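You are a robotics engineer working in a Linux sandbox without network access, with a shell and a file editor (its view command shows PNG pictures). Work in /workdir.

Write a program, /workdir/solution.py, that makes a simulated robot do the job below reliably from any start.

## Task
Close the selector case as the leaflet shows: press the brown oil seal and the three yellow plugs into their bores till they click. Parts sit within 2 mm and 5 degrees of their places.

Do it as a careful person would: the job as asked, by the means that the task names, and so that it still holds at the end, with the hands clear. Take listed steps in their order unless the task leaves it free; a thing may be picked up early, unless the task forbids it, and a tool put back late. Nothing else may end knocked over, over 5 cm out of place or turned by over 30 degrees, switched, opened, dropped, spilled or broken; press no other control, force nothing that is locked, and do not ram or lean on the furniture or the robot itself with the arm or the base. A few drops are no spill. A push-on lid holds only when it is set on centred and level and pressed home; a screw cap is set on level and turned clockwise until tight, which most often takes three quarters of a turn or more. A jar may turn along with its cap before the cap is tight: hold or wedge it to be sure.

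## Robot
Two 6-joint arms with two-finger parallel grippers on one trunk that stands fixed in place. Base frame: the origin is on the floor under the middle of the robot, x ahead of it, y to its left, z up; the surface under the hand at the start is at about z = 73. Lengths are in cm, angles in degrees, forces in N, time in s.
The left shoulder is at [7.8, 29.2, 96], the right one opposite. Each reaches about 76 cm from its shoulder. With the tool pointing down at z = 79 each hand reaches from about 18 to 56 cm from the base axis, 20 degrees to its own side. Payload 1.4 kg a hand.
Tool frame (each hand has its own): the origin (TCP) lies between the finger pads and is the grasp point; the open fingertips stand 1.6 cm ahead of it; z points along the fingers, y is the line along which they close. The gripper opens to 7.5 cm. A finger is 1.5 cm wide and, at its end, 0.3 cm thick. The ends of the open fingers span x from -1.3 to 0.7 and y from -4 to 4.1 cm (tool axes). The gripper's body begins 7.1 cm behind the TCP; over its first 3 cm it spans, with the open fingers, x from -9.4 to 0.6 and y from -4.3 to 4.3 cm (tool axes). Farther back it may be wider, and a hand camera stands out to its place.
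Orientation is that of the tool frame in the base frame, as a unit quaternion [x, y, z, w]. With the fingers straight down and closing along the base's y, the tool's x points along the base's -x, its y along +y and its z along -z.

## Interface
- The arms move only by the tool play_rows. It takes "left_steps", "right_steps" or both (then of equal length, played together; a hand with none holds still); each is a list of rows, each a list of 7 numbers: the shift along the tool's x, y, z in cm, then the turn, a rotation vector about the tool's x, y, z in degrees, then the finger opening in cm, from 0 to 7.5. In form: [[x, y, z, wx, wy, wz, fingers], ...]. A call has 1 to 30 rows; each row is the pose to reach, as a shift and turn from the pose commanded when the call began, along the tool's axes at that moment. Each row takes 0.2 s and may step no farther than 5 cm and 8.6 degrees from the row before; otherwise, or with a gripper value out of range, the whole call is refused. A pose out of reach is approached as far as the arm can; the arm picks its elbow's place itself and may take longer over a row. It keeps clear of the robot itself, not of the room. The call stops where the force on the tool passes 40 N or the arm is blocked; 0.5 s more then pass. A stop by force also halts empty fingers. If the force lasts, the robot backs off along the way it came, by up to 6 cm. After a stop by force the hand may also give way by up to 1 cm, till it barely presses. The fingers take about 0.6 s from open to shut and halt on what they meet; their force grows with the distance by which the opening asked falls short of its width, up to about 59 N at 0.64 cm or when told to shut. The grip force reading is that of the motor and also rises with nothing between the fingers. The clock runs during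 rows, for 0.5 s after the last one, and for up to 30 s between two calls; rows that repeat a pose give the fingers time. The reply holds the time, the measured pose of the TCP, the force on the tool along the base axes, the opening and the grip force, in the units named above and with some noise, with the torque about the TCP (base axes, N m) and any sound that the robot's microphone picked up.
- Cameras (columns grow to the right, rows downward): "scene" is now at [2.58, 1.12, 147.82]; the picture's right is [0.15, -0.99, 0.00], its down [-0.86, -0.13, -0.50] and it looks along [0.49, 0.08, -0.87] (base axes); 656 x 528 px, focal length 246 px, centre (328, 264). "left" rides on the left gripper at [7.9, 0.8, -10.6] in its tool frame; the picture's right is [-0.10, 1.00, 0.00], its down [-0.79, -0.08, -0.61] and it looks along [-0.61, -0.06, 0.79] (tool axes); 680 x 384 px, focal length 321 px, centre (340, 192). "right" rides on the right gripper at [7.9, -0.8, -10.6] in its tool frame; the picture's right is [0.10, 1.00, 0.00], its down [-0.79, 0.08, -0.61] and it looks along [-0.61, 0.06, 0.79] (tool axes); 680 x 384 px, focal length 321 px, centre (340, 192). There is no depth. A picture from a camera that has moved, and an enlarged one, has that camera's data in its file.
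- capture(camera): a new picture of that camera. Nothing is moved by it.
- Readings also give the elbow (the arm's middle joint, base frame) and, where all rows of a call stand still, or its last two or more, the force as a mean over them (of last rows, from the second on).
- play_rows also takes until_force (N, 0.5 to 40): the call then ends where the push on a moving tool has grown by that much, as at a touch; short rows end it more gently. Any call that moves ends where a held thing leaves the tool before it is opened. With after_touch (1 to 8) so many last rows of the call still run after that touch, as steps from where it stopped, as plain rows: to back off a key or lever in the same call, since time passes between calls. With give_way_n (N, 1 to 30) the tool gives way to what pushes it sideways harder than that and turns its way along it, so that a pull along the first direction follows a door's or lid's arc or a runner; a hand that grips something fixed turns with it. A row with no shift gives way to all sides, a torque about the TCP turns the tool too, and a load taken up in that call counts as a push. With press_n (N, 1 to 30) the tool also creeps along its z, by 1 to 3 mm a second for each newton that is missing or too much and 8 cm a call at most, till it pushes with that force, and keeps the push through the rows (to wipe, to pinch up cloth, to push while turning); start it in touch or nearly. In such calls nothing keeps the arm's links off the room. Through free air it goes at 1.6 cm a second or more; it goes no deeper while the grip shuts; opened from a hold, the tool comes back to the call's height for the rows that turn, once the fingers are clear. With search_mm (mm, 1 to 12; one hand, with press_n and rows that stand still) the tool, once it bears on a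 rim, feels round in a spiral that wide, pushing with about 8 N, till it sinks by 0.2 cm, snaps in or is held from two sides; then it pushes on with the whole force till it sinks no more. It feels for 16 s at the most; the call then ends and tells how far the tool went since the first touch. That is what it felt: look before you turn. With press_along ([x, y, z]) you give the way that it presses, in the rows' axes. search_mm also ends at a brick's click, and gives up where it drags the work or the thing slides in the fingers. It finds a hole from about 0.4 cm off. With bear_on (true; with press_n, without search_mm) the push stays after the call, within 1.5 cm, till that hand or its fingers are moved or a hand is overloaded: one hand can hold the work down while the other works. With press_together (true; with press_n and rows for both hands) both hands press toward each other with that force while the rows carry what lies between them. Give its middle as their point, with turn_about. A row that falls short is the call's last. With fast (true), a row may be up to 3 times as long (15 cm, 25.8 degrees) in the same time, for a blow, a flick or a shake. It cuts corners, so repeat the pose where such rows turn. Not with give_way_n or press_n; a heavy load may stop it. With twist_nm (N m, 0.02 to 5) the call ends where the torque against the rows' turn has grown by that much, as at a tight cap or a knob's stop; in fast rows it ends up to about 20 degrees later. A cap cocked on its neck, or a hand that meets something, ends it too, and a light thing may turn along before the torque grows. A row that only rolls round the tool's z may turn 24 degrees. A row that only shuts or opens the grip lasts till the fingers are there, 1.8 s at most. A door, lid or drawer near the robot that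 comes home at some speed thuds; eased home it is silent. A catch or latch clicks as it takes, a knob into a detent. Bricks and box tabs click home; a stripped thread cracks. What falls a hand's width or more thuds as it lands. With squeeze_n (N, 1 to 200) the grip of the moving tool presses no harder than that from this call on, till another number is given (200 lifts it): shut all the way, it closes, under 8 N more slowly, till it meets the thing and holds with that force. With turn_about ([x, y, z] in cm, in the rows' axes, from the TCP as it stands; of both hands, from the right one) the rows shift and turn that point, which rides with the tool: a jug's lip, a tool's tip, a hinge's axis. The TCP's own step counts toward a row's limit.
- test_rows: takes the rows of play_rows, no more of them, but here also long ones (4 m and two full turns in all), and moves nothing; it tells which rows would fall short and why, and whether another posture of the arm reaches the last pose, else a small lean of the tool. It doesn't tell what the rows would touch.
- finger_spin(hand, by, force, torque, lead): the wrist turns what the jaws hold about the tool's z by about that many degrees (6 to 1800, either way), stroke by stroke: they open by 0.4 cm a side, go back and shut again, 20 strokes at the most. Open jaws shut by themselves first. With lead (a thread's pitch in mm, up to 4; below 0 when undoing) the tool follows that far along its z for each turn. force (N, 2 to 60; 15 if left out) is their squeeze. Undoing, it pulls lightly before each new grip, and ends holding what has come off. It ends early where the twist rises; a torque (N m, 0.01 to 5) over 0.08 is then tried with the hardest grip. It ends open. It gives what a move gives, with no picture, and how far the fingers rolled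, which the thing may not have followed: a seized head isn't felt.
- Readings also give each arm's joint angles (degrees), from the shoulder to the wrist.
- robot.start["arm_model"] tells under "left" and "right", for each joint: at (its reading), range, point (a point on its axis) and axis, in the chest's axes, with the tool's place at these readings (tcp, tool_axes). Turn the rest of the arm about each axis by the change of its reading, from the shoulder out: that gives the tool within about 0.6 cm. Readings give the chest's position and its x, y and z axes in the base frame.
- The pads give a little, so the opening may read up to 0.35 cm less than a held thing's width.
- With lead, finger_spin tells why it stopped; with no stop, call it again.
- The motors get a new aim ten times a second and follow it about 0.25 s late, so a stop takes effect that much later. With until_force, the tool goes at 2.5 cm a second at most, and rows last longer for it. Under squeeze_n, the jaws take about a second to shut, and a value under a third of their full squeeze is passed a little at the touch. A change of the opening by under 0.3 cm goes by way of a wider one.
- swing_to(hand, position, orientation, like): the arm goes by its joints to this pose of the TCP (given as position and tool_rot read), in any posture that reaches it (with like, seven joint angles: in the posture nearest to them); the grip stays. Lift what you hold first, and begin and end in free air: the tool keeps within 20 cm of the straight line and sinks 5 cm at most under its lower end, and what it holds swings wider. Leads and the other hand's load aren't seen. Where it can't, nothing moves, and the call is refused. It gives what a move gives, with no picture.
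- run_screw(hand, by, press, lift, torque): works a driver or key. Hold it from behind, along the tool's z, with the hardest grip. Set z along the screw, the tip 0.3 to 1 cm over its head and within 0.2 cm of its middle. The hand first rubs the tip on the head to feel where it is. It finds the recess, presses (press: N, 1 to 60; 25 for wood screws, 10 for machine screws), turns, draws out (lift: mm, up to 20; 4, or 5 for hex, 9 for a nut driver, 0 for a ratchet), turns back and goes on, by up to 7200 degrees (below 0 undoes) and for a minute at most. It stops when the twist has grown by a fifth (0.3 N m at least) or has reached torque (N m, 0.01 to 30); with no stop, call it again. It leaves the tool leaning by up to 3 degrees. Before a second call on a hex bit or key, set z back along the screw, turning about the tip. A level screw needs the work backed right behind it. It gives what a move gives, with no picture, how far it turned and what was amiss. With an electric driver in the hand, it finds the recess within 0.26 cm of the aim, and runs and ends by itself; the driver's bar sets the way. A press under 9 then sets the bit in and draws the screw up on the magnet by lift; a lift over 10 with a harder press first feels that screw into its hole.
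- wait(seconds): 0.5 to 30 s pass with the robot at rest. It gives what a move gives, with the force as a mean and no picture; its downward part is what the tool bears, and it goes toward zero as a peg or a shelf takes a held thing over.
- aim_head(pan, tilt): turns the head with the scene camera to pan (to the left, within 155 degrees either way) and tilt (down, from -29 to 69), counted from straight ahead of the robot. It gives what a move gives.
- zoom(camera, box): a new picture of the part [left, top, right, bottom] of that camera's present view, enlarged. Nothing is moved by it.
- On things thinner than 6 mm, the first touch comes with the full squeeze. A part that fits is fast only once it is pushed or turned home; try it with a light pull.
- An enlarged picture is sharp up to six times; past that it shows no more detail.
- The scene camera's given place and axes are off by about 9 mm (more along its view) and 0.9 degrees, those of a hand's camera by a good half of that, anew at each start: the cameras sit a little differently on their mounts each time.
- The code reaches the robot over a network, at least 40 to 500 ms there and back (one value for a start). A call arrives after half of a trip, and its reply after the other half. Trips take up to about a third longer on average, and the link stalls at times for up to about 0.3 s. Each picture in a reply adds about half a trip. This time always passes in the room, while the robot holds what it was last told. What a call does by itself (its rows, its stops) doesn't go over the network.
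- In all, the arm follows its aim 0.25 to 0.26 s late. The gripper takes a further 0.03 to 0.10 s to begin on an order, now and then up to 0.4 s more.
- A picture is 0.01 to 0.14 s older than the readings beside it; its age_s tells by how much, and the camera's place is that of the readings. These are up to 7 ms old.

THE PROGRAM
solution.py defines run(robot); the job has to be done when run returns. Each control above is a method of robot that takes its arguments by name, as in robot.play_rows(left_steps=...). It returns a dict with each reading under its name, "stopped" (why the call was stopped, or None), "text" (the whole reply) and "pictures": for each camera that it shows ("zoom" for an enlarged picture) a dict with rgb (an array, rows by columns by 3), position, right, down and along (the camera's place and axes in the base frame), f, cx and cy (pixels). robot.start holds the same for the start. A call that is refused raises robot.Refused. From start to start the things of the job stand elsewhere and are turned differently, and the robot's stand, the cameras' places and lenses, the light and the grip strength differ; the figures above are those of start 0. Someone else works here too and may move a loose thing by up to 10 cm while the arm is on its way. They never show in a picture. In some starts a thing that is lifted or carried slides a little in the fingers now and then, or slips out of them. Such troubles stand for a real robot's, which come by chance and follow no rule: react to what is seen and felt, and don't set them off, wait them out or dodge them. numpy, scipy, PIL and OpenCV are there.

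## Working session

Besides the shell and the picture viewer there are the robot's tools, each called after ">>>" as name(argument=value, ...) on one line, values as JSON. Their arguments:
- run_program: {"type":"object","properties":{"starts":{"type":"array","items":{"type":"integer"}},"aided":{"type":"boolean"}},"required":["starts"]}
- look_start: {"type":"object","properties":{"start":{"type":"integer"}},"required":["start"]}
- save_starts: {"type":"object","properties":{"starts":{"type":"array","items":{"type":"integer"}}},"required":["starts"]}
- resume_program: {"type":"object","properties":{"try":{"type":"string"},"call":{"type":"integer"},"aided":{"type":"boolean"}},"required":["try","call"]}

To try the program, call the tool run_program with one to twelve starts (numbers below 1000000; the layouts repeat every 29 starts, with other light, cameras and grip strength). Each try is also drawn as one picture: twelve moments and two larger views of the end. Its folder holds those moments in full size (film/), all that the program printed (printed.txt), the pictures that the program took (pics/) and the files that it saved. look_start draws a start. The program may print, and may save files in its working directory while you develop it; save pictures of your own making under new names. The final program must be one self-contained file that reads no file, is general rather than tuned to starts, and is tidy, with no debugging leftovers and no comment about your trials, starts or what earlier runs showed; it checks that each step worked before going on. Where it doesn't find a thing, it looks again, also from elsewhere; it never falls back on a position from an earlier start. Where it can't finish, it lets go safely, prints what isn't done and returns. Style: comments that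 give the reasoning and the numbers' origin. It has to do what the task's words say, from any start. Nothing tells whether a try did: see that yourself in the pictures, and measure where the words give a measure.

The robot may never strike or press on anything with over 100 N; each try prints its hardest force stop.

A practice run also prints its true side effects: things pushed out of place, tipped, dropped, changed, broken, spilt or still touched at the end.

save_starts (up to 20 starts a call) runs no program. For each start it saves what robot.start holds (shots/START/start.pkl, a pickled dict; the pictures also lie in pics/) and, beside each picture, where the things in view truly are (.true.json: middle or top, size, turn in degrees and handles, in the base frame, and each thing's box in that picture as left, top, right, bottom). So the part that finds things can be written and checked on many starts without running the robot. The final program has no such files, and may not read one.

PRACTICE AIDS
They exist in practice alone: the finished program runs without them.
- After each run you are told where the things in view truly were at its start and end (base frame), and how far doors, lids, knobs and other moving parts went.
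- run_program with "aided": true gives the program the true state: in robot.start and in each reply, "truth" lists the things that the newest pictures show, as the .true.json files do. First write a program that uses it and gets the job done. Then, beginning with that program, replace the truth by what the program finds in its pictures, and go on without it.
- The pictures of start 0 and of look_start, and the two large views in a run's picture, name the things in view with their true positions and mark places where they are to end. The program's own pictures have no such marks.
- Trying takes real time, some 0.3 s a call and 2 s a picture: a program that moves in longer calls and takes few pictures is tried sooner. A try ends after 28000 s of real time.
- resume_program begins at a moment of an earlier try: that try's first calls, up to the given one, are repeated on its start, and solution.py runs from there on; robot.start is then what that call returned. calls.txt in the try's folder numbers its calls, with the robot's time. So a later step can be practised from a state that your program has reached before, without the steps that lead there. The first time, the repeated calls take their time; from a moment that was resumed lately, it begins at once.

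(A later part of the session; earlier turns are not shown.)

```bash
cd /workdir; cat src/e_arm.py
```

```text
# ======== The robot

class Trouble(Exception):
    """A step did not work; the message tells what was seen or felt."""


class Link:
    """The robot, its newest readings, the sounds it has heard, and each camera's colour cast."""

    def __init__(self, robot):
        self.robot, self.now = robot, dict(robot.start)
        self.snaps = self.pops = 0  # a part snaps as it latches, and pops as it comes loose again
        self.gain = {name: View.of(picture).gain for name, picture in robot.start["pictures"].items()}

    @property
    def latched(self):
        return self.snaps > self.pops

    def call(self, control, **arguments):
        try:
            reply = getattr(self.robot, control)(**arguments)
        except self.robot.Refused as refusal:
            raise Trouble(f"{control} was refused: {refusal}") from None
        self.now.update(reply)
        heard = " ".join(line for line in reply["text"].splitlines() if line.startswith("heard"))
        self.snaps += heard.count("snap") + heard.count("click")
        self.pops += heard.count("pop")
        return reply

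    def capture(self, camera):
        return View.of(self.call("capture", camera=camera)["pictures"][camera], self.gain[camera])

    def zoom(self, camera, size, middle, times):
        half = size / np.clip(times, 1, 6) / 2  # past six times a picture shows no more detail
        middle = np.clip(middle, half, size - half)
        box = [int(round(x)) for x in (*(middle - half), *(middle + half))]
        return View.of(self.call("zoom", camera=camera, box=box)["pictures"]["zoom"], self.gain[camera])


class Kinematics:
    """One arm's joints, from the model that the robot gives."""

    JOINTS = [0, 1, 3, 4, 5, 6]  # the model lists a seventh joint, which can't move
    ELBOW = 2

    def __init__(self, start, side):
        model = start["arm_model"][side]
        chest = pose(nearest_rotation(np.array(start["chest axes"]).T), start["chest position"])
        self.at = np.array(model["at"])[self.JOINTS]
        self.limits = np.array(model["range"])[self.JOINTS]
        self.points = apply(chest, np.array(model["point"])[self.JOINTS])
        self.axes = unit(np.array(model["axis"])[self.JOINTS] @ chest[:3, :3].T)
        self.tool = chest @ pose(nearest_rotation(np.array(model["tool_axes"]).T), model["tcp"])

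    def forward(self, q):
        """The tool's pose, and its shift and turn for a degree of each joint."""
        T, points, axes = np.eye(4), [], []
        for axis, point, angle in zip(self.axes, self.points, q - self.at):
            points.append(apply(T, point))
            axes.append(T[:3, :3] @ axis)
            R = rot(axis * angle)
            T = T @ pose(R, point - R @ point)
        T = T @ self.tool
        return T, np.c_[np.radians(np.cross(axes, T[:3, 3] - points)), axes].T

    def solve(self, goal, q):
        """The joint angles near q that reach the goal, or None."""
        weight = np.repeat([1, 1 / 3], 3)  # three degrees count as a centimetre
        for _ in range(16):
            T, J = self.forward(q)
            miss = weight * np.r_[goal[:3, 3] - T[:3, 3], rotvec(goal[:3, :3] @ T[:3, :3].T)]
            if np.linalg.norm(miss) < 0.003:
                return q
            J = weight[:, None] * J
            step = J.T @ np.linalg.solve(J @ J.T + 1e-4 * np.eye(6), miss)
            q = np.clip(q + step * min(1, 20 / np.abs(step).max()), *self.limits.T)  # short steps keep the posture
        return None


class Arm:
    """One arm. Poses are true ones, in the frame in which the head found the case, unless they are called read."""

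    # How far friction leaves each joint behind its aim, as the angle rises and as it falls: aim minus reading at rest.
    LAG = {1: np.array([0.45, 1.65, 0.75, 1.2, 1.0, 0.9]), -1: -np.array([0.45, 2.2, 1.0, 1.3, 1.0, 0.9])}
    RUN_UP = np.array([0.8, 1, 1, 1.2, 1.2, 1.2])  # more than the lag is unsure by, so that each joint does move

    def __init__(self, link, side):
        self.link, self.side = link, side
        self.kin = Kinematics(link.robot.start, side)
        self.base = self.kin.points[0]
        self.opening, self.parked, self.calibrated = 7.5, False, False
        self.held = None  # the pose in the tool of the part that it holds
        self.shift, self.twist = np.zeros(3), np.eye(3)  # true against read: in place, and as a turn of the tool
        self.command = self.read
        self.lag = dict(self.LAG)
        self.lens = View.of(link.robot.start["pictures"][side])
        self.mount = inv(self.read) @ self.lens.T  # the camera's pose in the tool

    # ---- Where it is

    def reading(self, name):
        return np.array(self.link.now[f"{self.side}_{name}"])

    @property
    def q(self):
        """The joint angles. They come in tenths of a degree, a millimetre at the hand; the position is finer."""
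        q = self.reading("joint angles")[Kinematics.JOINTS]
        T, J = self.kin.forward(q)
        return q + J[:3].T @ np.linalg.solve(J[:3] @ J[:3].T + 1e-3 * np.eye(3), self.reading("position") - T[:3, 3])

    @property
    def read(self):
        return self.kin.forward(self.q)[0]

    @property
    def T(self):
        read = self.read
        return pose(read[:3, :3] @ self.twist, read[:3, 3] + self.shift)

    def as_read(self, T):
        return pose(T[:3, :3] @ self.twist.T, T[:3, 3] - self.shift)

    def correct(self, T):
        """The hand was seen to stand at T."""
        read = self.read
        self.shift, self.twist = T[:3, 3] - read[:3, 3], read[:3, :3].T @ T[:3, :3]

    # ---- What it reaches

    def bearing(self, point):
        return math.degrees(math.atan2(point[1] - self.base[1], point[0] - self.base[0]))

    def joints_for(self, T):
        """Always the posture with the elbow up and the wrist not flipped, so that poses near each other join up."""
        return self.kin.solve(self.as_read(T), np.array([self.bearing(T[:3, 3]), 45.0, 70, 35, 90, 0]))

    def strain(self, T):
        """0 where T is reached at ease, rising as the elbow straightens, infinite out of reach.

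        The elbow is straight at 14 degrees; toward there the arm sways and a short way takes a big joint step.
        The 4 degrees from each joint's end leave room for lag and run-up."""
        q = self.joints_for(T)
        if q is None or q[Kinematics.ELBOW] < 30 or np.any(np.abs(q - self.kin.limits.T) < 4):
            return math.inf
        return max(0, 58 - q[Kinematics.ELBOW]) / 8

    def drawn_in(self, T):
        """T, brought as little nearer to the shoulder as reaching it takes; for poses in free air."""
        inward = unit((self.base - T[:3, 3]) * [1, 1, 0])
        for cm in range(25):
            if self.strain(shifted(T, cm * inward)) < 3:
                return shifted(T, cm * inward)
        raise Trouble(f"a pose is out of the {self.side} arm's reach")

    # ---- Moving

    def arrived(self, reply, command, strict=True):
        """Rows count from the pose last commanded, so that is kept track of; after an early end it is the read one."""
        why = reply["stopped"] or next((line for line in reply["text"].splitlines() if "out of reach" in line), None)
        self.command = self.read if why else command
        if why and strict:
            raise Trouble(f"the {self.side} arm did not arrive: {why}")
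        return not why

    def play(self, commands, strict=True, **options):
        """Command these read poses one after the other, in rows well under the limits of 5 cm and 8.6 degrees.

        A call that ends early is a Trouble, unless `strict` is off because the caller measures the outcome."""
        rows, last = [], self.command
        for T in commands:
            D = inv(last) @ T
            move, turn = D[:3, 3], rotvec(D[:3, :3])
            n = max(1, math.ceil(np.linalg.norm(move) / 3), math.ceil(np.linalg.norm(turn) / 6))
            rows += [last @ pose(rot(turn * k / n), move * k / n) for k in range(1, n + 1)]
            last = T
        for k in range(0, len(rows), 30):
            steps = [inv(self.command) @ T for T in rows[k:k + 30]]
            steps = [[*map(float, D[:3, 3]), *map(float, rotvec(D[:3, :3])), self.opening] for D in steps]
            reply = self.link.call("play_rows", **{f"{self.side}_steps": steps}, **options)
            if not self.arrived(reply, rows[k:k + 30][-1], strict):
                return

    def swing(self, T):
        """Go to T by the joints. Being absolute, this also makes the command known again after a press or a stop."""
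        read, q = self.as_read(T), self.joints_for(T)
        if q is None:
            raise Trouble(f"a pose is out of the {self.side} arm's reach")
        reply = self.link.call("swing_to", hand=self.side, like=np.insert(q, 2, 0).tolist(),
                               position=read[:3, 3].tolist(),
                               orientation=Rotation.from_matrix(read[:3, :3]).as_quat().tolist())
        self.parked = False
        self.arrived(reply, read)
        self.link.call("wait", seconds=0.7)  # a picture is older than its readings, so the arm must be still

    def move(self, *poses):
        """Along straight lines; friction leaves it up to 2 cm short."""
        commands = [self.as_read(T) for T in poses]
        self.play(commands + commands[-1:])

    def settle_at(self, T):
        """Come down on T to within a millimetre or two.

        Where a joint stops depends on the side it comes from. So each one backs off and comes in from a known side,
        aimed past its goal by its lag. What of this goes sideways is done 1.4 cm up, twice the depth of a grip,
        where the fingers clear the part; the rest of the way is straight down."""
        target = self.joints_for(T)
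        if target is None:
            raise Trouble(f"a pose is out of the {self.side} arm's reach")
        J = self.kin.forward(target)[1]
        sinking = np.linalg.solve(J.T @ J + 1e-4 * np.eye(6), -J[2])  # degrees for each cm down
        way = np.where(sinking < -0.1, -1, 1)
        lag, backing = (np.where(w > 0, self.lag[1], self.lag[-1]) for w in (way, -way))
        descent = way * np.maximum(way * 1.4 * sinking, 0)
        extra = way * np.maximum(self.RUN_UP - np.abs(descent), 0)
        above = target - descent
        aims = [above + backing] * 2 + [above - extra + backing] * 2
        aims += [above + lag - extra * k / 3 for k in (3, 2, 1, 0)]
        aims += [target + lag - descent * k / 6 for k in (5, 4, 3, 2, 1, 0, 0, 0)]
        self.play([self.kin.forward(aim)[0] for aim in aims])
        # The lag changes with posture and load, so it follows what is left over. The bound keeps a hand that is
        # held up by something from pushing ever harder: 2 degrees at the shoulder are some 5 N.
        for w in (1, -1):
            learned = self.lag[w] + np.where(way == w, 0.4 * (target - self.q), 0)
            self.lag[w] = np.clip(learned, self.LAG[w] - 2, self.LAG[w] + 2)

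    def rise_to(self, z):
        """Straight up, as far as the arm goes. Friction takes up about 1.5 cm of the command."""
        for _ in range(3):
            if self.T[2, 3] < z - 0.5:
                self.play([shifted(self.command, (z + 1.5 - self.T[2, 3]) * UP)] * 2, strict=False)

    def press(self, force, seconds=2.4, **options):
        """Push along the true vertical; the time does for 2 cm of free air and for the force to build up."""
        down = (self.command[:3, :3].T @ self.read[:3, :3] @ self.T[:3, :3].T @ -UP).tolist()
        self.play([self.command] * int(seconds * 5), strict=False, press_n=force, press_along=down, **options)

    def unload(self):
        """Ease a push off, or the sprung arm would jump as it comes free."""
        self.press(2, 1.6)

    def grip(self, opening):
        self.opening = float(opening)
        self.play([self.command] * 4, strict=False)

    @property
    def loaded(self):
        return self.opening == 0 and self.reading("width") > 0.5

    def holds(self, part):
        """Whether it has the part squarely by its wall; shut pads give by about 0.17 cm."""
        return self.loaded and abs(self.reading("width") - 2 * part.radius + 0.17) < 0.3

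    # ---- Its camera

    def look(self, at=None, half=None):
        """A picture; enlarged to `half` cm above and below the point `at` (camera frame)."""
        if self.q[Kinematics.ELBOW] < 38:  # stretched out, the arm sways longer
            self.link.call("wait", seconds=2)
        if at is None:
            view = self.link.capture(self.side)
        else:
            times = self.lens.size[1] / 2 / self.lens.f * at[2] / half
            view = self.link.zoom(self.side, self.lens.size, self.lens.project(at), times)
        view.T = self.T @ self.mount
        return view

    def find_own_fingers(self):
        """The camera sits some 5 mm off its given place (45 pixels at most); the open fingers tell the true one."""
        guesses = variants(inv(self.mount), (0.92, 0.96, 1, 1.04, 1.08))
        fit = search(self.look(), guesses, finger_outline(7.5), 45, (1, 0.7))
        note("  fingers %.2f" % fit.share) #DBG
        if fit.share > 0.5:
            self.mount = inv(fit.T)
        return fit.share > 0.5
```

```bash
cd /workdir; cat src/f_plan.py
```

```text
# ======== Room for the hand

def beads(*corners, radius=0.3):
    """Spheres (x, y, z, radius) strung along a line, 1.2 cm apart at most."""
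    corners = np.array(corners, float)
    pieces = [np.linspace(a, b, int(np.linalg.norm(b - a) / 1.2) + 2) for a, b in zip(corners, corners[1:])]
    return np.insert(np.concatenate(pieces), 3, radius, axis=1)


# In the tool frame: the front and back edge of a shut finger; the lower edge of the gripper's body, and the wrist.
FINGER = np.r_[beads((0.35, 0.1, 1.35), (0.35, 0.5, -1), (0.35, 1.8, -4), (0.35, 2.2, -5.9)),
               beads((-0.3, 0.1, 1.35), (-1.5, 0.3, 0.1), (-3.1, 0.8, -3), (-7.5, 2.2, -5.9))]
BODY = np.r_[beads((0.3, 3.7, -7.4), (0.3, -3.7, -7.4), (-9.1, -4, -7.4), (-9.1, 4, -7.4), (0.3, 3.7, -7.4)),
             beads((-4.4, 0, -11), (-4.4, 0, -18), radius=3.3)]


def hand_spheres(arm, opening):
    """The hand as spheres in the tool frame, with the camera, its stalk and its line of sight to the fingertips."""
    eye, camera = arm.mount[:3, 3], apply(arm.mount, [0, 0, -1.4])  # a 2.2 cm cube behind the lens
    fingers = [(FINGER + [0, opening / 2, 0, 0]) * [1, side, 1, 1] for side in (-1, 1)]
    return np.concatenate([*fingers, BODY, [[*camera, 1.8]], beads(camera, (-1.5, 0, -12), radius=0.7),
                           beads(eye, (0, 0, 1), radius=0)])


class Room:
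    """What the hand must keep clear of, as boxes (frame, low corner, high corner)."""

    def __init__(self, case, leaflet):
        self.leaflet, table = leaflet, -CASE_HEIGHT
        self.boxes = [
            (case, (-9.2, -4.7, table), (9.0, 4.35, 0)),  # the case on its feet
            (case, (-12.6, -7.9, table), (11.5, 7.7, table + 1)),  # its plate
            # The job's share of the bench is as wide as the search for parts. Other work or a wall lies beyond.
            (case, (-99, -99, table), (-43, 99, 15)),
            (case, (43, -99, table), (99, 99, 99)),
            # The robot's own shelf and shoulders, with the 2 cm that its controller keeps from them.
            (np.eye(4), (-8, -47, 81), (18.5, 47, 88)),
            (np.eye(4), (-8, -38, 86), (14, 38, 100))]
        if leaflet is not None:
            self.boxes.append((leaflet @ pose(rot([-LEAFLET_LEAN, 0, 0]), [0, 0, 0]), (-21, 0, 0), (21, 10, 31)))

    def standing(self, eye, seen, part):
        """Where the top of a part that was seen at `seen` is: on the case, on its plate or on the table."""
        places = [at_height(eye, seen, TABLE_Z + part.height)]
        for frame, low, high in self.boxes[1::-1]:
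            top = at_height(eye, seen, frame[2, 3] + high[2] + part.height)
            local = apply(inv(frame), top)[:2]
            if np.all((low[:2] < local) & (local < high[:2])):
                places = [top] + places * (high[2] == 0)  # a look over the case may also end behind it
        return min(places, key=lambda top: np.linalg.norm(top - seen))

    def clearance(self, T, spheres, things=(), over_case=False):
        """The least gap between the hand at T and the room; `things` are parts, as (part, pose).

        A hand that works on the case's top is meant to come down to it, so then the case is left out."""
        points, radii, gaps = apply(T, spheres[:, :3]), spheres[:, 3], []
        for frame, low, high in self.boxes[int(over_case):]:
            local = apply(inv(frame), points)
            out = np.maximum(np.array(low) - local, local - high)
            gaps.append(np.linalg.norm(np.maximum(out, 0), axis=1) + np.minimum(out.max(1), 0) - radii)
        for part, W in things:
            local = points - W[:3, 3]
            out = np.c_[np.hypot(local[:, 0], local[:, 1]) - part.radius, local[:, 2]]
            gaps.append(np.linalg.norm(np.maximum(out, 0), axis=1) - radii)
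        return np.concatenate(gaps).min()


def grasp_pose(top, depth, heading, lean, aside=0):
    """The hand's pose whose pads reach `depth` below the point `top`, which lies `aside` of their middle."""
    R = tool_axes(heading, lean)
    # The pads' lowest corner is their front one when leaning forward, else their back one. The point taken lies
    # 0.2 cm inside that corner, so that the pads bear on the part's widest line.
    corner = np.array([np.interp(lean, (-10, 15), (-0.3, 0.45)), aside, 1.6])
    return pose(R, top - (depth - 0.2 * abs(math.sin(math.radians(lean)))) * UP - R @ corner)


def holding(held, top, heading):
    """The hand's pose that has the part it holds (pose `held` in the tool) upright with its top at `top`."""
    R = tool_axes(heading, math.degrees(math.atan2(-held[0, 2], -held[2, 2])))
    R = turn_between(R @ held[:3, 2], UP) @ R
    return pose(R, top - R @ held[:3, 3])


class Grasp(namedtuple("Grasp", "cost arm part W heading lean aside direct")):
    """How to take the part at W; `direct` tells whether it can go into its bore as it is then held."""

    @property
    def goal(self):
        """Square to the part as it was seen, for the arm's own idea of level is degrees off."""
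        standing = pose(turn_between(UP, self.W[:3, 2]), self.W[:3, 3])
        return standing @ grasp_pose(np.zeros(3), self.part.grip, self.heading, self.lean, self.aside)

    @property
    def opening(self):
        """A centimetre to spare on either side, and no more, so as to fit beside other things."""
        return min(7.5, 2 * (self.part.radius + abs(self.aside) + 1))
```

```bash
cd /workdir; cat src/g_job.py
```

```text
class Grasp(namedtuple("Grasp", "cost arm part W heading lean aside direct")):
    """How to take the part at W; `direct` tells whether it can go into its bore as it is then held."""

    @property
    def goal(self):
        standing = pose(turn_between(UP, self.W[:3, 2]), self.W[:3, 3])
        return standing @ grasp_pose(np.zeros(3), self.part.grip, self.heading, self.lean, self.aside)

    @property
    def opening(self):
        return min(7.5, 2 * (self.part.radius + abs(self.aside) + 1))


STEPS = [(SEAL, "seal"), (WIDE, "wide"), (NARROW, "far"), (NARROW, "near")]


class Job:
    def __init__(self, robot):
        self.link = Link(robot)
        self.arms = [Arm(self.link, side) for side in ("left", "right")]
        self.heading = robot.start["head pan, tilt"][0]
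        self.lens = View.of(robot.start["pictures"]["scene"])
        self.head_mount = np.eye(4)
        self.loose = []  # (part, pose of its top)
        self.fitted = {}  # the part in each bore
        self.case = self.room = self.arm = None

    # ---- Looking with the head

    def park(self, arm):
        if not arm.parked:
            heading = self.heading if arm.base[1] * self.heading < 0 else self.heading / 3
            arm.swing(pose(tool_axes(heading, 35), np.r_[arm.base[:2], 110] + 23 * rot([0, 0, heading])[:, 0]))
            arm.parked = True

    def scene(self, middle, f):
        view = self.link.zoom("scene", self.lens.size, middle, f / self.lens.f)
        view.T = view.T @ self.head_mount
        return view

    def overview(self, turn=0):
        if abs(self.link.now["head pan, tilt"][0] - self.heading - turn) + abs(self.link.now["head pan, tilt"][1] - 57) > 1:
            self.link.call("aim_head", pan=self.heading + turn, tilt=57)
        return self.scene(self.lens.size / 2, 560)

    def find_work(self):
        for turn in (0, -30, 30, -60, 60):
            view = self.overview(turn)
            fit = find_case(view, self.heading + turn)
            if fit.share > 0.6:
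                break
        else:
            raise Trouble("the selector case was not found")
        self.heading += turn
        self.case = levelled(view.T @ fit.T, view.T[:3, 3], TABLE_Z + CASE_HEIGHT)
        self.head_mount = inv(view.T) @ self.case @ inv(fit.T)
        view.T = view.T @ self.head_mount
        fit = find_leaflet(view, self.case)
        note("leaflet %.2f" % fit.share, (inv(self.case) @ fit.T)[:3, 3], "case", self.case[:3, 3], rotvec(self.case[:3, :3])) #DBG
        self.room = Room(self.case, levelled(fit.T, view.T[:3, 3], TABLE_Z) if fit.share > 0.3 else None)

    def bore(self, name):
        return apply(self.case, [*BORES[name][:2], 0])

    def seat(self, part, bore):
        return upright(self.bore(bore) + (part.height - part.depth) * UP)

    def seated(self):
        return [(part, self.seat(part, bore)) for bore, part in self.fitted.items()]

    def parts_in(self, view, closer):
        """The loose parts in a view; `closer` takes an enlarged picture of a point (camera frame)."""
        found, eye, seated = [], view.T[:3, 3], [part_solid(*thing) for thing in self.seated()]
        for layer, spot in coloured_spots(painted_over(view, seated), self.case):
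            if self.room.leaflet is not None and apply(inv(self.room.leaflet), spot)[1] > 0:
                continue  # a drawing of a part
            near = painted_over(closer(apply(inv(view.T), spot)), seated)
            T = inv(near.T) @ upright(spot)
            for part in [part for part in (SEAL, WIDE, NARROW) if part.layer == layer]:
                fit = fit_part(near, part, T, 2.4, 1)
                seen = (near.T @ fit.T)[:3, 3]
                top = self.room.standing(eye, seen, part)
                n = keep("scene", near, (fit.T, part_outline(part, fit.T))) #DBG
                known = any(np.linalg.norm(top - W[:3, 3]) < 2 for _, W in found + self.seated())
                # The two sizes of plug are told apart by the distance at which each would fit.
                if fit.share > 0.5 and np.linalg.norm(seen - top) < 0.06 * T[2, 3] and not known:
                    found.append((part, upright(top)))
                    note("scene", n, part.name, "%.2f %.2f" % fit[1:], seen, "in case", apply(inv(self.case), top)) #DBG
        return found

    def views(self):
        """Pictures of the table, each with a way to enlarge a point of it: from the head, then from the hands."""
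        def closer(at):
            return self.scene(self.lens.project(at), 6 * self.lens.f)

        for turn in (0, -25, 25):
            yield self.overview(turn), closer
        for arm in sorted(self.arms, key=lambda arm: np.linalg.norm(arm.base - self.case[:3, 3])):
            self.calibrate(arm)
            for turn, distance in ((0, 48), (-30, 40), (30, 40), (0, 28)):
                heading = arm.bearing(self.case[:3, 3]) + turn
                T = pose(tool_axes(heading, 0), np.r_[arm.base[:2], 100] + distance * rot([0, 0, heading])[:, 0])
                if arm.strain(T) < 3 and self.room.clearance(T, hand_spheres(arm, 7.5)) > 4:
                    arm.swing(T)
                    yield arm.look(), lambda at: arm.look(at, 5)
            yield self.overview(), closer  # with this arm out of its usual place
            self.park(arm)

    def find_loose(self, part):
        for view, closer in self.views():
            self.loose = self.parts_in(view, closer)
            if any(kind is part for kind, _ in self.loose):
                for arm in self.arms:
                    self.park(arm)
                return
        raise Trouble(f"no loose {part.name} was found")

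    # ---- Looking with a hand

    def see_case(self, arm, held=()):
        """Correct the arm's pose by the case. A big correction is believed only when a second look bears it out."""
        for _ in range(4):
            view = arm.look()
            T = inv(view.T) @ self.case
            fit = search(view, variants(T, (0.94, 1, 1.06)), CASE, 30, (1, 2))
            if fit.share < 0.5:
                wider = search(view, variants(T, (0.8, 0.9, 1, 1.11, 1.24), (-6, 0, 6)), CASE, 100, (3, 5))
                fit = max(fit, wider, key=lambda fit: fit.share)
            solids = [part_solid(part, fit.T @ inv(self.case) @ W) for part, W in self.seated()]
            solids += [part_solid(part, inv(arm.mount) @ T) for part, T in held]
            solids += finger_solids(arm.reading("width"), inv(arm.mount))
            fit = refine(view, fit.T, only(CASE, ~covered(view, fit.T, CASE, solids)), (1, 2), (3, 2, 2))
            n = keep("case", view, (fit.T, CASE)) #DBG
            if fit.share > 0.5:
                before = arm.T
                arm.correct(self.case @ inv(fit.T) @ inv(arm.mount))
                note("  case", n, "%.2f %.2f" % fit[1:], "shift", arm.shift, "twist", rotvec(arm.twist), "elbow %.0f" % arm.q[2]) #DBG
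                change = inv(before) @ arm.T
                if np.linalg.norm(change[:3, 3]) < 0.8 and np.linalg.norm(rotvec(change[:3, :3])) < 1.5:
                    return
            else: note("WARN case", n, "%.2f" % fit.share) #DBG
            self.link.call("wait", seconds=1.5)
        raise Trouble(f"the {arm.side} camera does not show the case")

    def see_part(self, arm, part, W, doubt, tilt=3):
        """The pose of a part that should be within `doubt` cm of W."""
        in_bore = any(np.linalg.norm((W[:3, 3] - self.bore(bore))[:2]) < 0.3 for bore in BORES)
        sunk = np.clip(self.case[2, 3] + part.height - W[2, 3], 0, part.depth) * in_bore
        for doubt in (doubt, 1.6 * doubt):
            camera = inv(arm.T @ arm.mount)
            T = camera @ W
            view = arm.look(T[:3, 3], part.radius + 0.6 + doubt)
            neighbours = [part_solid(kind, camera @ other) for kind, other in self.seated()
                          if np.linalg.norm((other - W)[:2, 3]) > 1]
            fit = fit_part(view, part, T, doubt, tilt, sunk, neighbours)
            n = keep("part", view, (fit.T, part_outline(part, fit.T, sunk))) #DBG
            note("  part", n, "%.2f %.2f" % fit[1:], (view.T @ fit.T)[:3, 3], np.degrees((view.T @ fit.T)[:2, 2]), "in tool", (arm.mount @ fit.T)[:3, 3], np.degrees((arm.mount @ fit.T)[:3, 2])) #DBG
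            if fit.share > 0.45 and abs((view.T @ fit.T - W)[2, 3]) < 1 + doubt / 4:
                return view.T @ fit.T
            note("WARN part", n, "%.2f" % fit.share) #DBG
        raise Trouble(f"the {arm.side} camera does not show the {part.name} where it should be")

    def see_held(self, arm, part):
        """Things slide in the fingers, so the part's pose in the tool is measured anew each time."""
        if not arm.holds(part):
            raise Trouble(f"the {part.name} is not between the fingers")
        arm.held = inv(arm.T) @ self.see_part(arm, part, arm.T @ arm.held, 0.8, 8)

    def offset(self, W, part, bore):
        """The part's foot against its bore's mouth: how far aside, how deep, and its tilt."""
        off = apply(W, [0, 0, -part.height]) - self.bore(bore)
        note("  offset", off, "tilt %.1f" % angle_between(W[:3, 2], UP), "clicks", self.link.snaps - self.link.pops, "F", self.link.now["left_ft_force"], self.link.now["right_ft_force"]) #DBG
        return np.hypot(*off[:2]), -off[2], angle_between(W[:3, 2], UP)

    def see_held_at(self, arm, part, bore):
        self.see_case(arm, held=[(part, arm.held)])
        self.see_held(arm, part)
        return self.offset(arm.T @ arm.held, part, bore)

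    def hold_over(self, arm, point, up, back):
        heading = arm.bearing(point)
        arm.swing(arm.drawn_in(pose(tool_axes(heading, 22), point + rot([0, 0, heading]) @ [-back, 0, up])))

    def calibrate(self, arm):
        if not arm.calibrated:
            found = arm.find_own_fingers()
            self.hold_over(arm, self.case[:3, 3], 12, 8)
            if not (found or arm.find_own_fingers()):
                raise Trouble(f"the {arm.side} camera does not show its fingers")
            self.see_case(arm)
            arm.calibrated = True

    # ---- Planning

    def heading_for(self, arm, part, held, top, others):
        """The cost and heading with which the arm best sets down what it holds with its top at `top`."""
        others = [(kind, W) for kind, W in others if np.linalg.norm((W[:3, 3] - top)[:2]) > 1]
        on_case, best = top[2] > self.case[2, 3], (math.inf, None)
        hand = hand_spheres(arm, 2 * part.radius + 0.6)
        for turn in (0, -15, 15, -30, 30, -45, 45):
            T = holding(held, top, arm.bearing(top) + turn)
            gap = self.room.clearance(T, hand, others, self.room.boxes[int(on_case):])
            if gap > (0.3 if on_case else 2) and abs(turn) / 30 < best[0]:
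                cost = abs(turn) / 30 + max(arm.strain(shifted(T, dz * UP)) for dz in (-1.3, 2.7))
                best = min(best, (cost, arm.bearing(top) + turn), key=lambda option: option[0])
        return best

    def plan(self, part, W, bore, tried):
        """The best grasp for the part at W, or None."""
        top = W[:3, 3]
        others = [thing for thing in self.loose + self.seated() if thing[1] is not W]
        failed = [old for old in tried if np.linalg.norm(old.W - W) < 3]

        @cache
        def onward(arm, lean):
            held = inv(grasp_pose(top, part.grip, 0, lean)) @ upright(top)
            return self.heading_for(arm, part, held, self.seat(part, bore)[:3, 3], others)[0] if 5 < lean < 40 else math.inf

        options, most = [], 3.15 - part.radius  # wide open, the nearer finger still has 0.6 cm to spare
        for arm, lean, turn, aside in product(self.arms, range(-30, 51, 4), range(-120, 121, 5), (0, -most, most)):
            distance, heading = np.linalg.norm((top - arm.base)[:2]), arm.bearing(top) + turn
            if distance < 58 + 0.3 * lean * math.cos(math.radians(turn)):
                cost = abs(lean - 26) / 10 + abs(turn) / 30 + distance / 100 + 2 * bool(aside)
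                cost += sum(0.5 + 1.5 * (abs(old.heading - heading) < 25) for old in failed if old.arm is arm)
                options.append(Grasp(cost, arm, part, W, heading, lean, aside, True))
        best, least = None, math.inf
        for grasp in sorted(options, key=lambda grasp: grasp.cost):
            if grasp.cost > least:
                break
            hand, T = hand_spheres(grasp.arm, grasp.opening), grasp.goal
            gap = self.room.clearance(T, np.r_[hand, hand + [*3 * T[2, :3], 0], hand + [*8 * T[2, :3], 0]], others)
            cost = grasp.cost + 6 * max(0, 2 - gap)
            if gap > 0.1 and cost < least:
                strain = grasp.arm.strain(T)
                cost += min(onward(grasp.arm, grasp.lean), 3) + strain + strain ** 2 / 2
                if cost < least:
                    best, least = grasp._replace(cost=cost, direct=onward(grasp.arm, grasp.lean) < 3), cost
                    bgap = gap #DBG
        if best: note("plan", best.arm.side, "h %.0f lean %d aside %.1f" % best[4:7], "direct" * int(best.direct), "cost %.1f gap %.1f elbow %.0f" % (best.cost, bgap, best.arm.joints_for(best.goal)[2])) #DBG
        return best

    # ---- Handling

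    def approach(self, part, bore, tried):
        """Find the part, choose a grasp, and bring that hand's camera over it."""
        self.find_loose(part)
        grasps = [self.plan(part, W, bore, tried) for kind, W in self.loose if kind is part]
        grasp = min(filter(None, grasps), key=lambda grasp: grasp.cost, default=None)
        if not grasp:
            raise Trouble(f"no grasp reaches the {part.name}")
        confirmed = any(np.linalg.norm(old.W - grasp.W) < 1 for old in tried)
        tried.append(grasp)
        self.loose = [thing for thing in self.loose if thing[1] is not grasp.W]
        arm = self.arm = grasp.arm
        self.calibrate(arm)
        arm.grip(grasp.opening)
        T = grasp._replace(lean=min(grasp.lean, 30), aside=0).goal
        arm.swing(arm.drawn_in(shifted(T, 6 * unit((T @ arm.mount - grasp.W)[:3, 3]) + 9 * UP)))
        W = self.see_part(arm, part, grasp.W, 3)
        if np.linalg.norm((W - grasp.W)[:3, 3]) > 3 and not confirmed:
            raise Trouble(f"the {part.name} has been moved")
        return grasp._replace(W=W)

    def pick(self, grasp):
        arm, part = grasp.arm, grasp.part
        arm.move(*(arm.drawn_in(shifted(grasp.goal, dz * UP)) for dz in (8, 3)))
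        arm.settle_at(shifted(grasp.goal, 1.5 * UP))
        for tries in range(7):
            grasp = grasp._replace(W=self.see_part(arm, part, grasp.W, 1.5))
            miss = rot([0, 0, -grasp.heading]) @ (arm.T - grasp.goal)[:3, 3]
            note("  grasp err", miss, "F", arm.reading("ft_force"), "elbow %.0f" % arm.q[2]) #DBG
            if np.all(np.abs(miss) < np.array([0.2, 0.3, 0.12 if grasp.direct else 0.2]) * (1 if tries < 4 else 1.6)):
                break
            arm.settle_at(grasp.goal)
        else:
            raise Trouble(f"the fingers did not come to rest around the {part.name}")
        arm.held = inv(arm.T) @ grasp.W
        arm.held[1, 3] = 0  # the fingers push it to their middle
        arm.grip(0)
        note("  width", arm.reading("width"), arm.reading("finger_force")) #DBG
        self.see_held(arm, part)
        rise = self.case[2, 3] + 7 + part.height - grasp.W[2, 3]
        arm.move(*(arm.drawn_in(shifted(grasp.goal, dz * UP)) for dz in (3, rise / 2 + 1.5, rise)))
        self.see_held(arm, part)

    def release(self, arm, part):
        """The sprung arm is unloaded first, or it would jump as the fingers open."""
        arm.press(2, 1.6)
        arm.grip(2 * part.radius + 0.8)
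        arm.rise_to(arm.T[2, 3] + 3)

    def put_down(self, arm, part):
        """On a free spot of the table in front of the case, where either hand can take it at ease."""
        options = []
        for x, y in product(range(-24, 25, 4), (-14, -18, -22)):
            top = apply(self.case, [x, y, part.height - CASE_HEIGHT])
            cost, heading = self.heading_for(arm, part, arm.held, top, self.loose)
            if heading is not None and all(np.linalg.norm(W[:3, 3] - top) > 8 for _, W in self.loose):
                cost += min(arm.strain(holding(arm.held, top + 10 * UP, heading)), 2)
                cost += abs(np.linalg.norm((top - arm.base)[:2]) - 42) / 6 + abs(top[1]) / 20 + max(0, 32 - top[0])
                options.append((cost, top, heading))
        if not options:
            raise Trouble("no free spot is in reach")
        _, top, heading = min(options, key=lambda option: option[0])
        note("put down", top, heading, _) #DBG
        arm.swing(arm.drawn_in(holding(arm.held, top + 13 * UP, heading)))
        arm.move(holding(arm.held, top + 3 * UP, heading))
        arm.settle_at(holding(arm.held, top + UP, heading))
        self.release(arm, part)

    def insert(self, arm, part, bore):
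        _, heading = self.heading_for(arm, part, arm.held, self.seat(part, bore)[:3, 3], self.seated())
        if heading is None:
            raise Trouble(f"the {part.name} can't be brought to its bore as it is held")

        def over(gap):
            return holding(arm.held, self.bore(bore) + (part.height + gap) * UP, heading)

        for attempt in range(4):
            arm.swing(arm.drawn_in(over(6.5)))
            self.see_held(arm, part)
            arm.settle_at(over(1.5))
            self.see_held_at(arm, part, bore)
            self.link.snaps = self.link.pops = 0
            for tries in range(8):
                arm.settle_at(over(0.4))
                aside, depth, tilt = self.see_held_at(arm, part, bore)
                if aside < 0.08 + 0.01 * tries and tilt < 1.5 + 0.2 * tries and depth > -0.7:
                    break
            note(" press 7") #DBG
            arm.press(7, **({"search_mm": 3} if attempt else {}))
            if not self.link.snaps:
                aside, depth, _ = self.see_held_at(arm, part, bore)
                if aside < 0.2 and depth < part.height - part.grip - 0.35:
                    note(" press 16") #DBG
                    arm.press(16 if attempt < 2 else 24)
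            truth(self) #DBG
            if self.link.snaps or self.see_held_at(arm, part, bore)[1] > 0.17:
                self.fitted[bore] = part
                return self.release(arm, part)
            arm.press(2, 1.6)
            arm.rise_to(arm.T[2, 3] + 3)
        raise Trouble(f"the {part.name} did not go into its bore")

    def is_home(self, arm, part, bore):
        self.hold_over(arm, self.bore(bore), 5, 3)
        self.see_case(arm)
        try:
            W = self.see_part(arm, part, self.seat(part, bore), 0.8)
        except Trouble:
            if self.link.snaps <= self.link.pops:
                del self.fitted[bore]  # it is to be looked for again
            raise
        _, depth, tilt = self.offset(W, part, bore)
        truth(self) #DBG
        return self.link.snaps > self.link.pops and depth > part.depth - 0.25 and tilt < 5

    def press_rim(self, arm, part, bore, force):
        """Push on two opposite spots of the rim with the fingertips."""
        top, options = self.seat(part, bore)[:3, 3], []
        for lean in range(10, 45, 5):
            held = inv(grasp_pose(top, 0, 0, lean)) @ upright(top)
            cost, heading = self.heading_for(arm, part, held, top, self.seated())
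            options.append((cost + abs(lean - 20) / 5, heading, held))
        _, heading, held = min(options, key=lambda option: option[0])
        if heading is None:
            raise Trouble(f"the {part.name} is out of reach")
        arm.grip(part.radius + part.rim[0] - 0.35)
        arm.move(arm.drawn_in(holding(held, top + 4 * UP, heading)))
        for tries in range(8):
            arm.settle_at(holding(held, top + UP, heading))
            self.see_case(arm)
            miss = rot([0, 0, -heading]) @ ((arm.T @ held)[:3, 3] - top)
            note("  rim err", miss) #DBG
            if abs(miss[0]) < 0.2 and abs(miss[1]) < 0.08 + 0.01 * tries:
                break
        note(" rim press", force) #DBG
        arm.press(force)
        keep("rim", arm.look((inv(arm.T @ arm.mount) @ upright(top))[:3, 3], 3)); note("F", arm.reading("ft_force")) #DBG
        arm.press(2, 1.6)
        arm.opening = 2 * part.radius + 0.8
        arm.rise_to(arm.T[2, 3] + 2.5)

    def press_home(self, part, bore):
        for force in (16, 22, 28):
            if self.is_home(self.arm, part, bore):
                return
            # After a pop it is not known which part has come loose, so each is pressed till one clicks.
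            for name in reversed(self.fitted):
                if name == bore or self.link.pops and self.link.snaps <= self.link.pops:
                    self.press_rim(self.arm, self.fitted[name], name, force)
        if not self.is_home(self.arm, part, bore):
            raise Trouble(f"the {part.name} did not click")

    def clear_away(self, part):
        for arm in self.arms:
            if not arm.parked:
                arm.rise_to(self.case[2, 3] + 6.5)
                if arm.holds(part):
                    self.put_down(arm, part)
                    arm.rise_to(self.case[2, 3] + 6.5)
                self.park(arm)

    def fit(self, part, bore):
        """One step of the leaflet; tells whether it is done. Each attempt begins with empty hands and a new look."""
        tried = []
        for _ in range(10):
            try:
                self.clear_away(part)
                if bore not in self.fitted:
                    grasp = self.approach(part, bore, tried)
                    self.pick(grasp)
                    if not grasp.direct:
                        continue
                    self.insert(self.arm, part, bore)
                self.press_home(part, bore)
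                return True
            except Trouble as trouble:
                print("TROUBLE", trouble)
                truth(self, 0) #DBG
        return False


def run(robot):
    job, todo = Job(robot), list(STEPS)
    part = SEAL
    try:
        for arm in job.arms:
            job.park(arm)
        job.find_work()
        for part, bore in STEPS:
            note("==", part.name, bore, "t=%.0f" % job.link.now["time"]) #DBG
            if not job.fit(part, bore):
                break
            todo.remove((part, bore))
        job.clear_away(part)
    except Trouble as trouble:
        print("TROUBLE", trouble)
    for part, bore in todo:
        print("NOT DONE", part.name, bore)
    note("END", list(job.fitted), "t=%.0f" % job.link.now["time"]) #DBG
```

```bash
cd /workdir; cat dev/mk.sh dev/dbg.py dev/sum.sh dev/show.py dev/t17.py; ls dev; ls runs; cat runs/030/*/log.txt 2>/dev/null | head -120; ls runs/030 | head
```

```text
#!/bin/bash
# dev build: with debug lines; "mk.sh final": without
cd /workdir
if [ "$1" = final ]; then cat src/[a-z]_*.py | grep -v '#DBG' > solution.py; else cat src/[a-z]_*.py dev/dbg.py $1 > solution.py; fi
python -c "import solution"

import pickle
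np.set_printoptions(linewidth=200, suppress=True, precision=2)
_N = [0]
_print = print
def note(*a):
    with open("log.txt", "a") as f: _print(*a, file=f)
def print(*a):
    note(*a); _print(*a)
def keep(tag, view, *items):
    _N[0] += 1
    pickle.dump(dict(rgb=np.uint8(view.rgb), f=view.f, centre=view.centre, T=view.T, gain=view.gain, items=[(T, tuple(o)) for T, o in items]), open(f"v{_N[0]:03d}_{tag}.pkl", "wb"))
    return _N[0]
def truth(job, z=76):
    for t in job.link.now.get("truth", []):
        if ("plug" in t["name"] or "seal" in t["name"]) and t["centre"][2] > z: note("    truth", t["name"], t["centre"], t["tilt"], t["foot_top_z"])
_call = Link.call
def _logged(self, control, **kw):
    r = _call(self, control, **kw); self.n = getattr(self, "n", 0) + 1
    extra = [l for l in r["text"].splitlines() if not l.startswith(("left_", "right_", "left joints", "right joints", "chest", "head pan", "time", "stops so far", "truth")) and l.strip()] if control not in ("zoom", "capture") else []
    if r.get("stopped") or extra: note("  !!", self.n, control, r.get("stopped"), extra)
    return r
Link.call = _logged
#!/bin/bash
# only what is unusual
for d in /workdir/runs/$1_start*; do echo -n "${d##*_} "; grep "TROUBLE\|!!\|^==\|NOT DONE\|END\|rim press\|Error\|Traceback\|WARN\|press 7" $d/log.txt | sed "s/play_rows None \['heard: snap'\]/SNAP/; s/^  !! [0-9]* SNAP/S/; s/^ press 7/p/; s/^ rim press /r/; s/^== .* \(\w*\) t=.*/=\1/; s/END \[.*\]/END/" | cut -c1-200 | tr '\n' ' '; echo; done
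from lib import *
def loadv(f):
    d=pickle.load(open(f,'rb')); return View(np.float32(d['rgb']),d['f'],d['centre'],d['T'],d['gain']),[(T,Outline(*o)) for T,o in d['items']]
def pick(run,n): return glob.glob(f'/workdir/runs/{run}/v{int(n):03d}_*.pkl')[0]
if __name__=='__main__':
    run=sys.argv[1]; ims=[]
    for n in sys.argv[2:]:
        raw=n.endswith('r'); f=pick(run,n.rstrip('r')); v,it=loadv(f)
        im=draw(v,[] if raw else it); cv2.putText(im,n,(5,20),0,0.7,(0,255,0),2); ims.append(im)
    sheet(ims,3 if len(ims)>4 else 2)
from t14 import *
for _f in ['/workdir/src/g_job.py']: exec(compile(open(_f).read(),_f,'exec'))
note=print
class R:
    class Refused(Exception): pass
for s in map(int,sys.argv[1:]):
    C,L,tr=layout(s); r=R(); r.start=pickle.load(open(f'../shots/{s}/start.pkl','rb'))
    job=Job(r); job.case=C; job.room=Room(C,L)
    job.loose=[(p,upright([c[0],c[1],73+p.height])) for c,p in tr.items()]
    for part,bore in STEPS:
        t=time.time(); print(s,bore,end=': ')
        gs=[job.plan(part,W,bore,[]) for k,W in job.loose if k is part]
        g=min(filter(None,gs),key=lambda g:g.cost,default=None)
        if not g: print('NONE'); continue
        if time.time()-t>2: print('    time %.1f'%(time.time()-t))
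        job.loose=[x for x in job.loose if x[1] is not g.W]; job.fitted[bore]=part
ba.py
ba0.pkl
ba1.pkl
ba2.py
ba3.py
cases.pkl
dbg.py
e1.py
e2.py
e3.py
e4.py
e5.py
e6.py
ed.py
fing.py
kin.py
lay.pkl
lib.py
mk.sh
mont.py
parts0.py
pk.py
rob0.py
show.py
slides.py
sum.sh
t1.py
t10.py
t11.py
t12.py
t13.py
t14.py
t15.py
t16.py
t17.py
t18.py
t19.py
t2.py
t20.py
t21.py
t22.py
t3.py
t4.py
t5.py
t6.py
t7.py
t8.py
t9.py
vis0.py
x1.py
x2.py
x3.py
x4.py
x5.py
x6.py
002_start12
003_start5
004_start0
005_start0
006_start0
007_start0
007_start4
008_start0
008_start1
008_start2
008_start3
008_start4
008_start5
008_start6
008_start7
008_start8
008_start9
009_start10
009_start11
009_start12
009_start13
009_start14
009_start15
009_start16
009_start17
009_start18
009_start19
010_start0
010_start4
010_start7
011_start0
011_start4
012_start8
013_start8
013_start9
014_start8
014_start9
015_start0
015_start2
015_start4
015_start5
015_start6
015_start7
016_start4
017_start4
018_start10
018_start11
018_start12
018_start2
018_start4
018_start5
018_start6
018_start7
019_start2
020_start2
021_start2
022_start0
023_start3
024_start3
025_start1
025_start13
025_start14
025_start15
025_start16
025_start17
025_start18
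025_start19
025_start2
025_start3
026_start15
026_start29
026_start30
026_start32
026_start33
026_start34
026_start35
026_start36
026_start37
026_start38
026_start39
026_start42
027_start42
028_start13
028_start5
029_start30
029_start32
029_start34
029_start42
029_start44
029_start46
029_start47
029_start59
029_start61
029_start63
029_start71
029_start76
030_start119
030_start29
030_start31
030_start32
030_start44
030_start59
030_start61
030_start63
030_start71
030_start76
030_start88
030_start90ls: cannot access 'runs/030': No such file or directory
```

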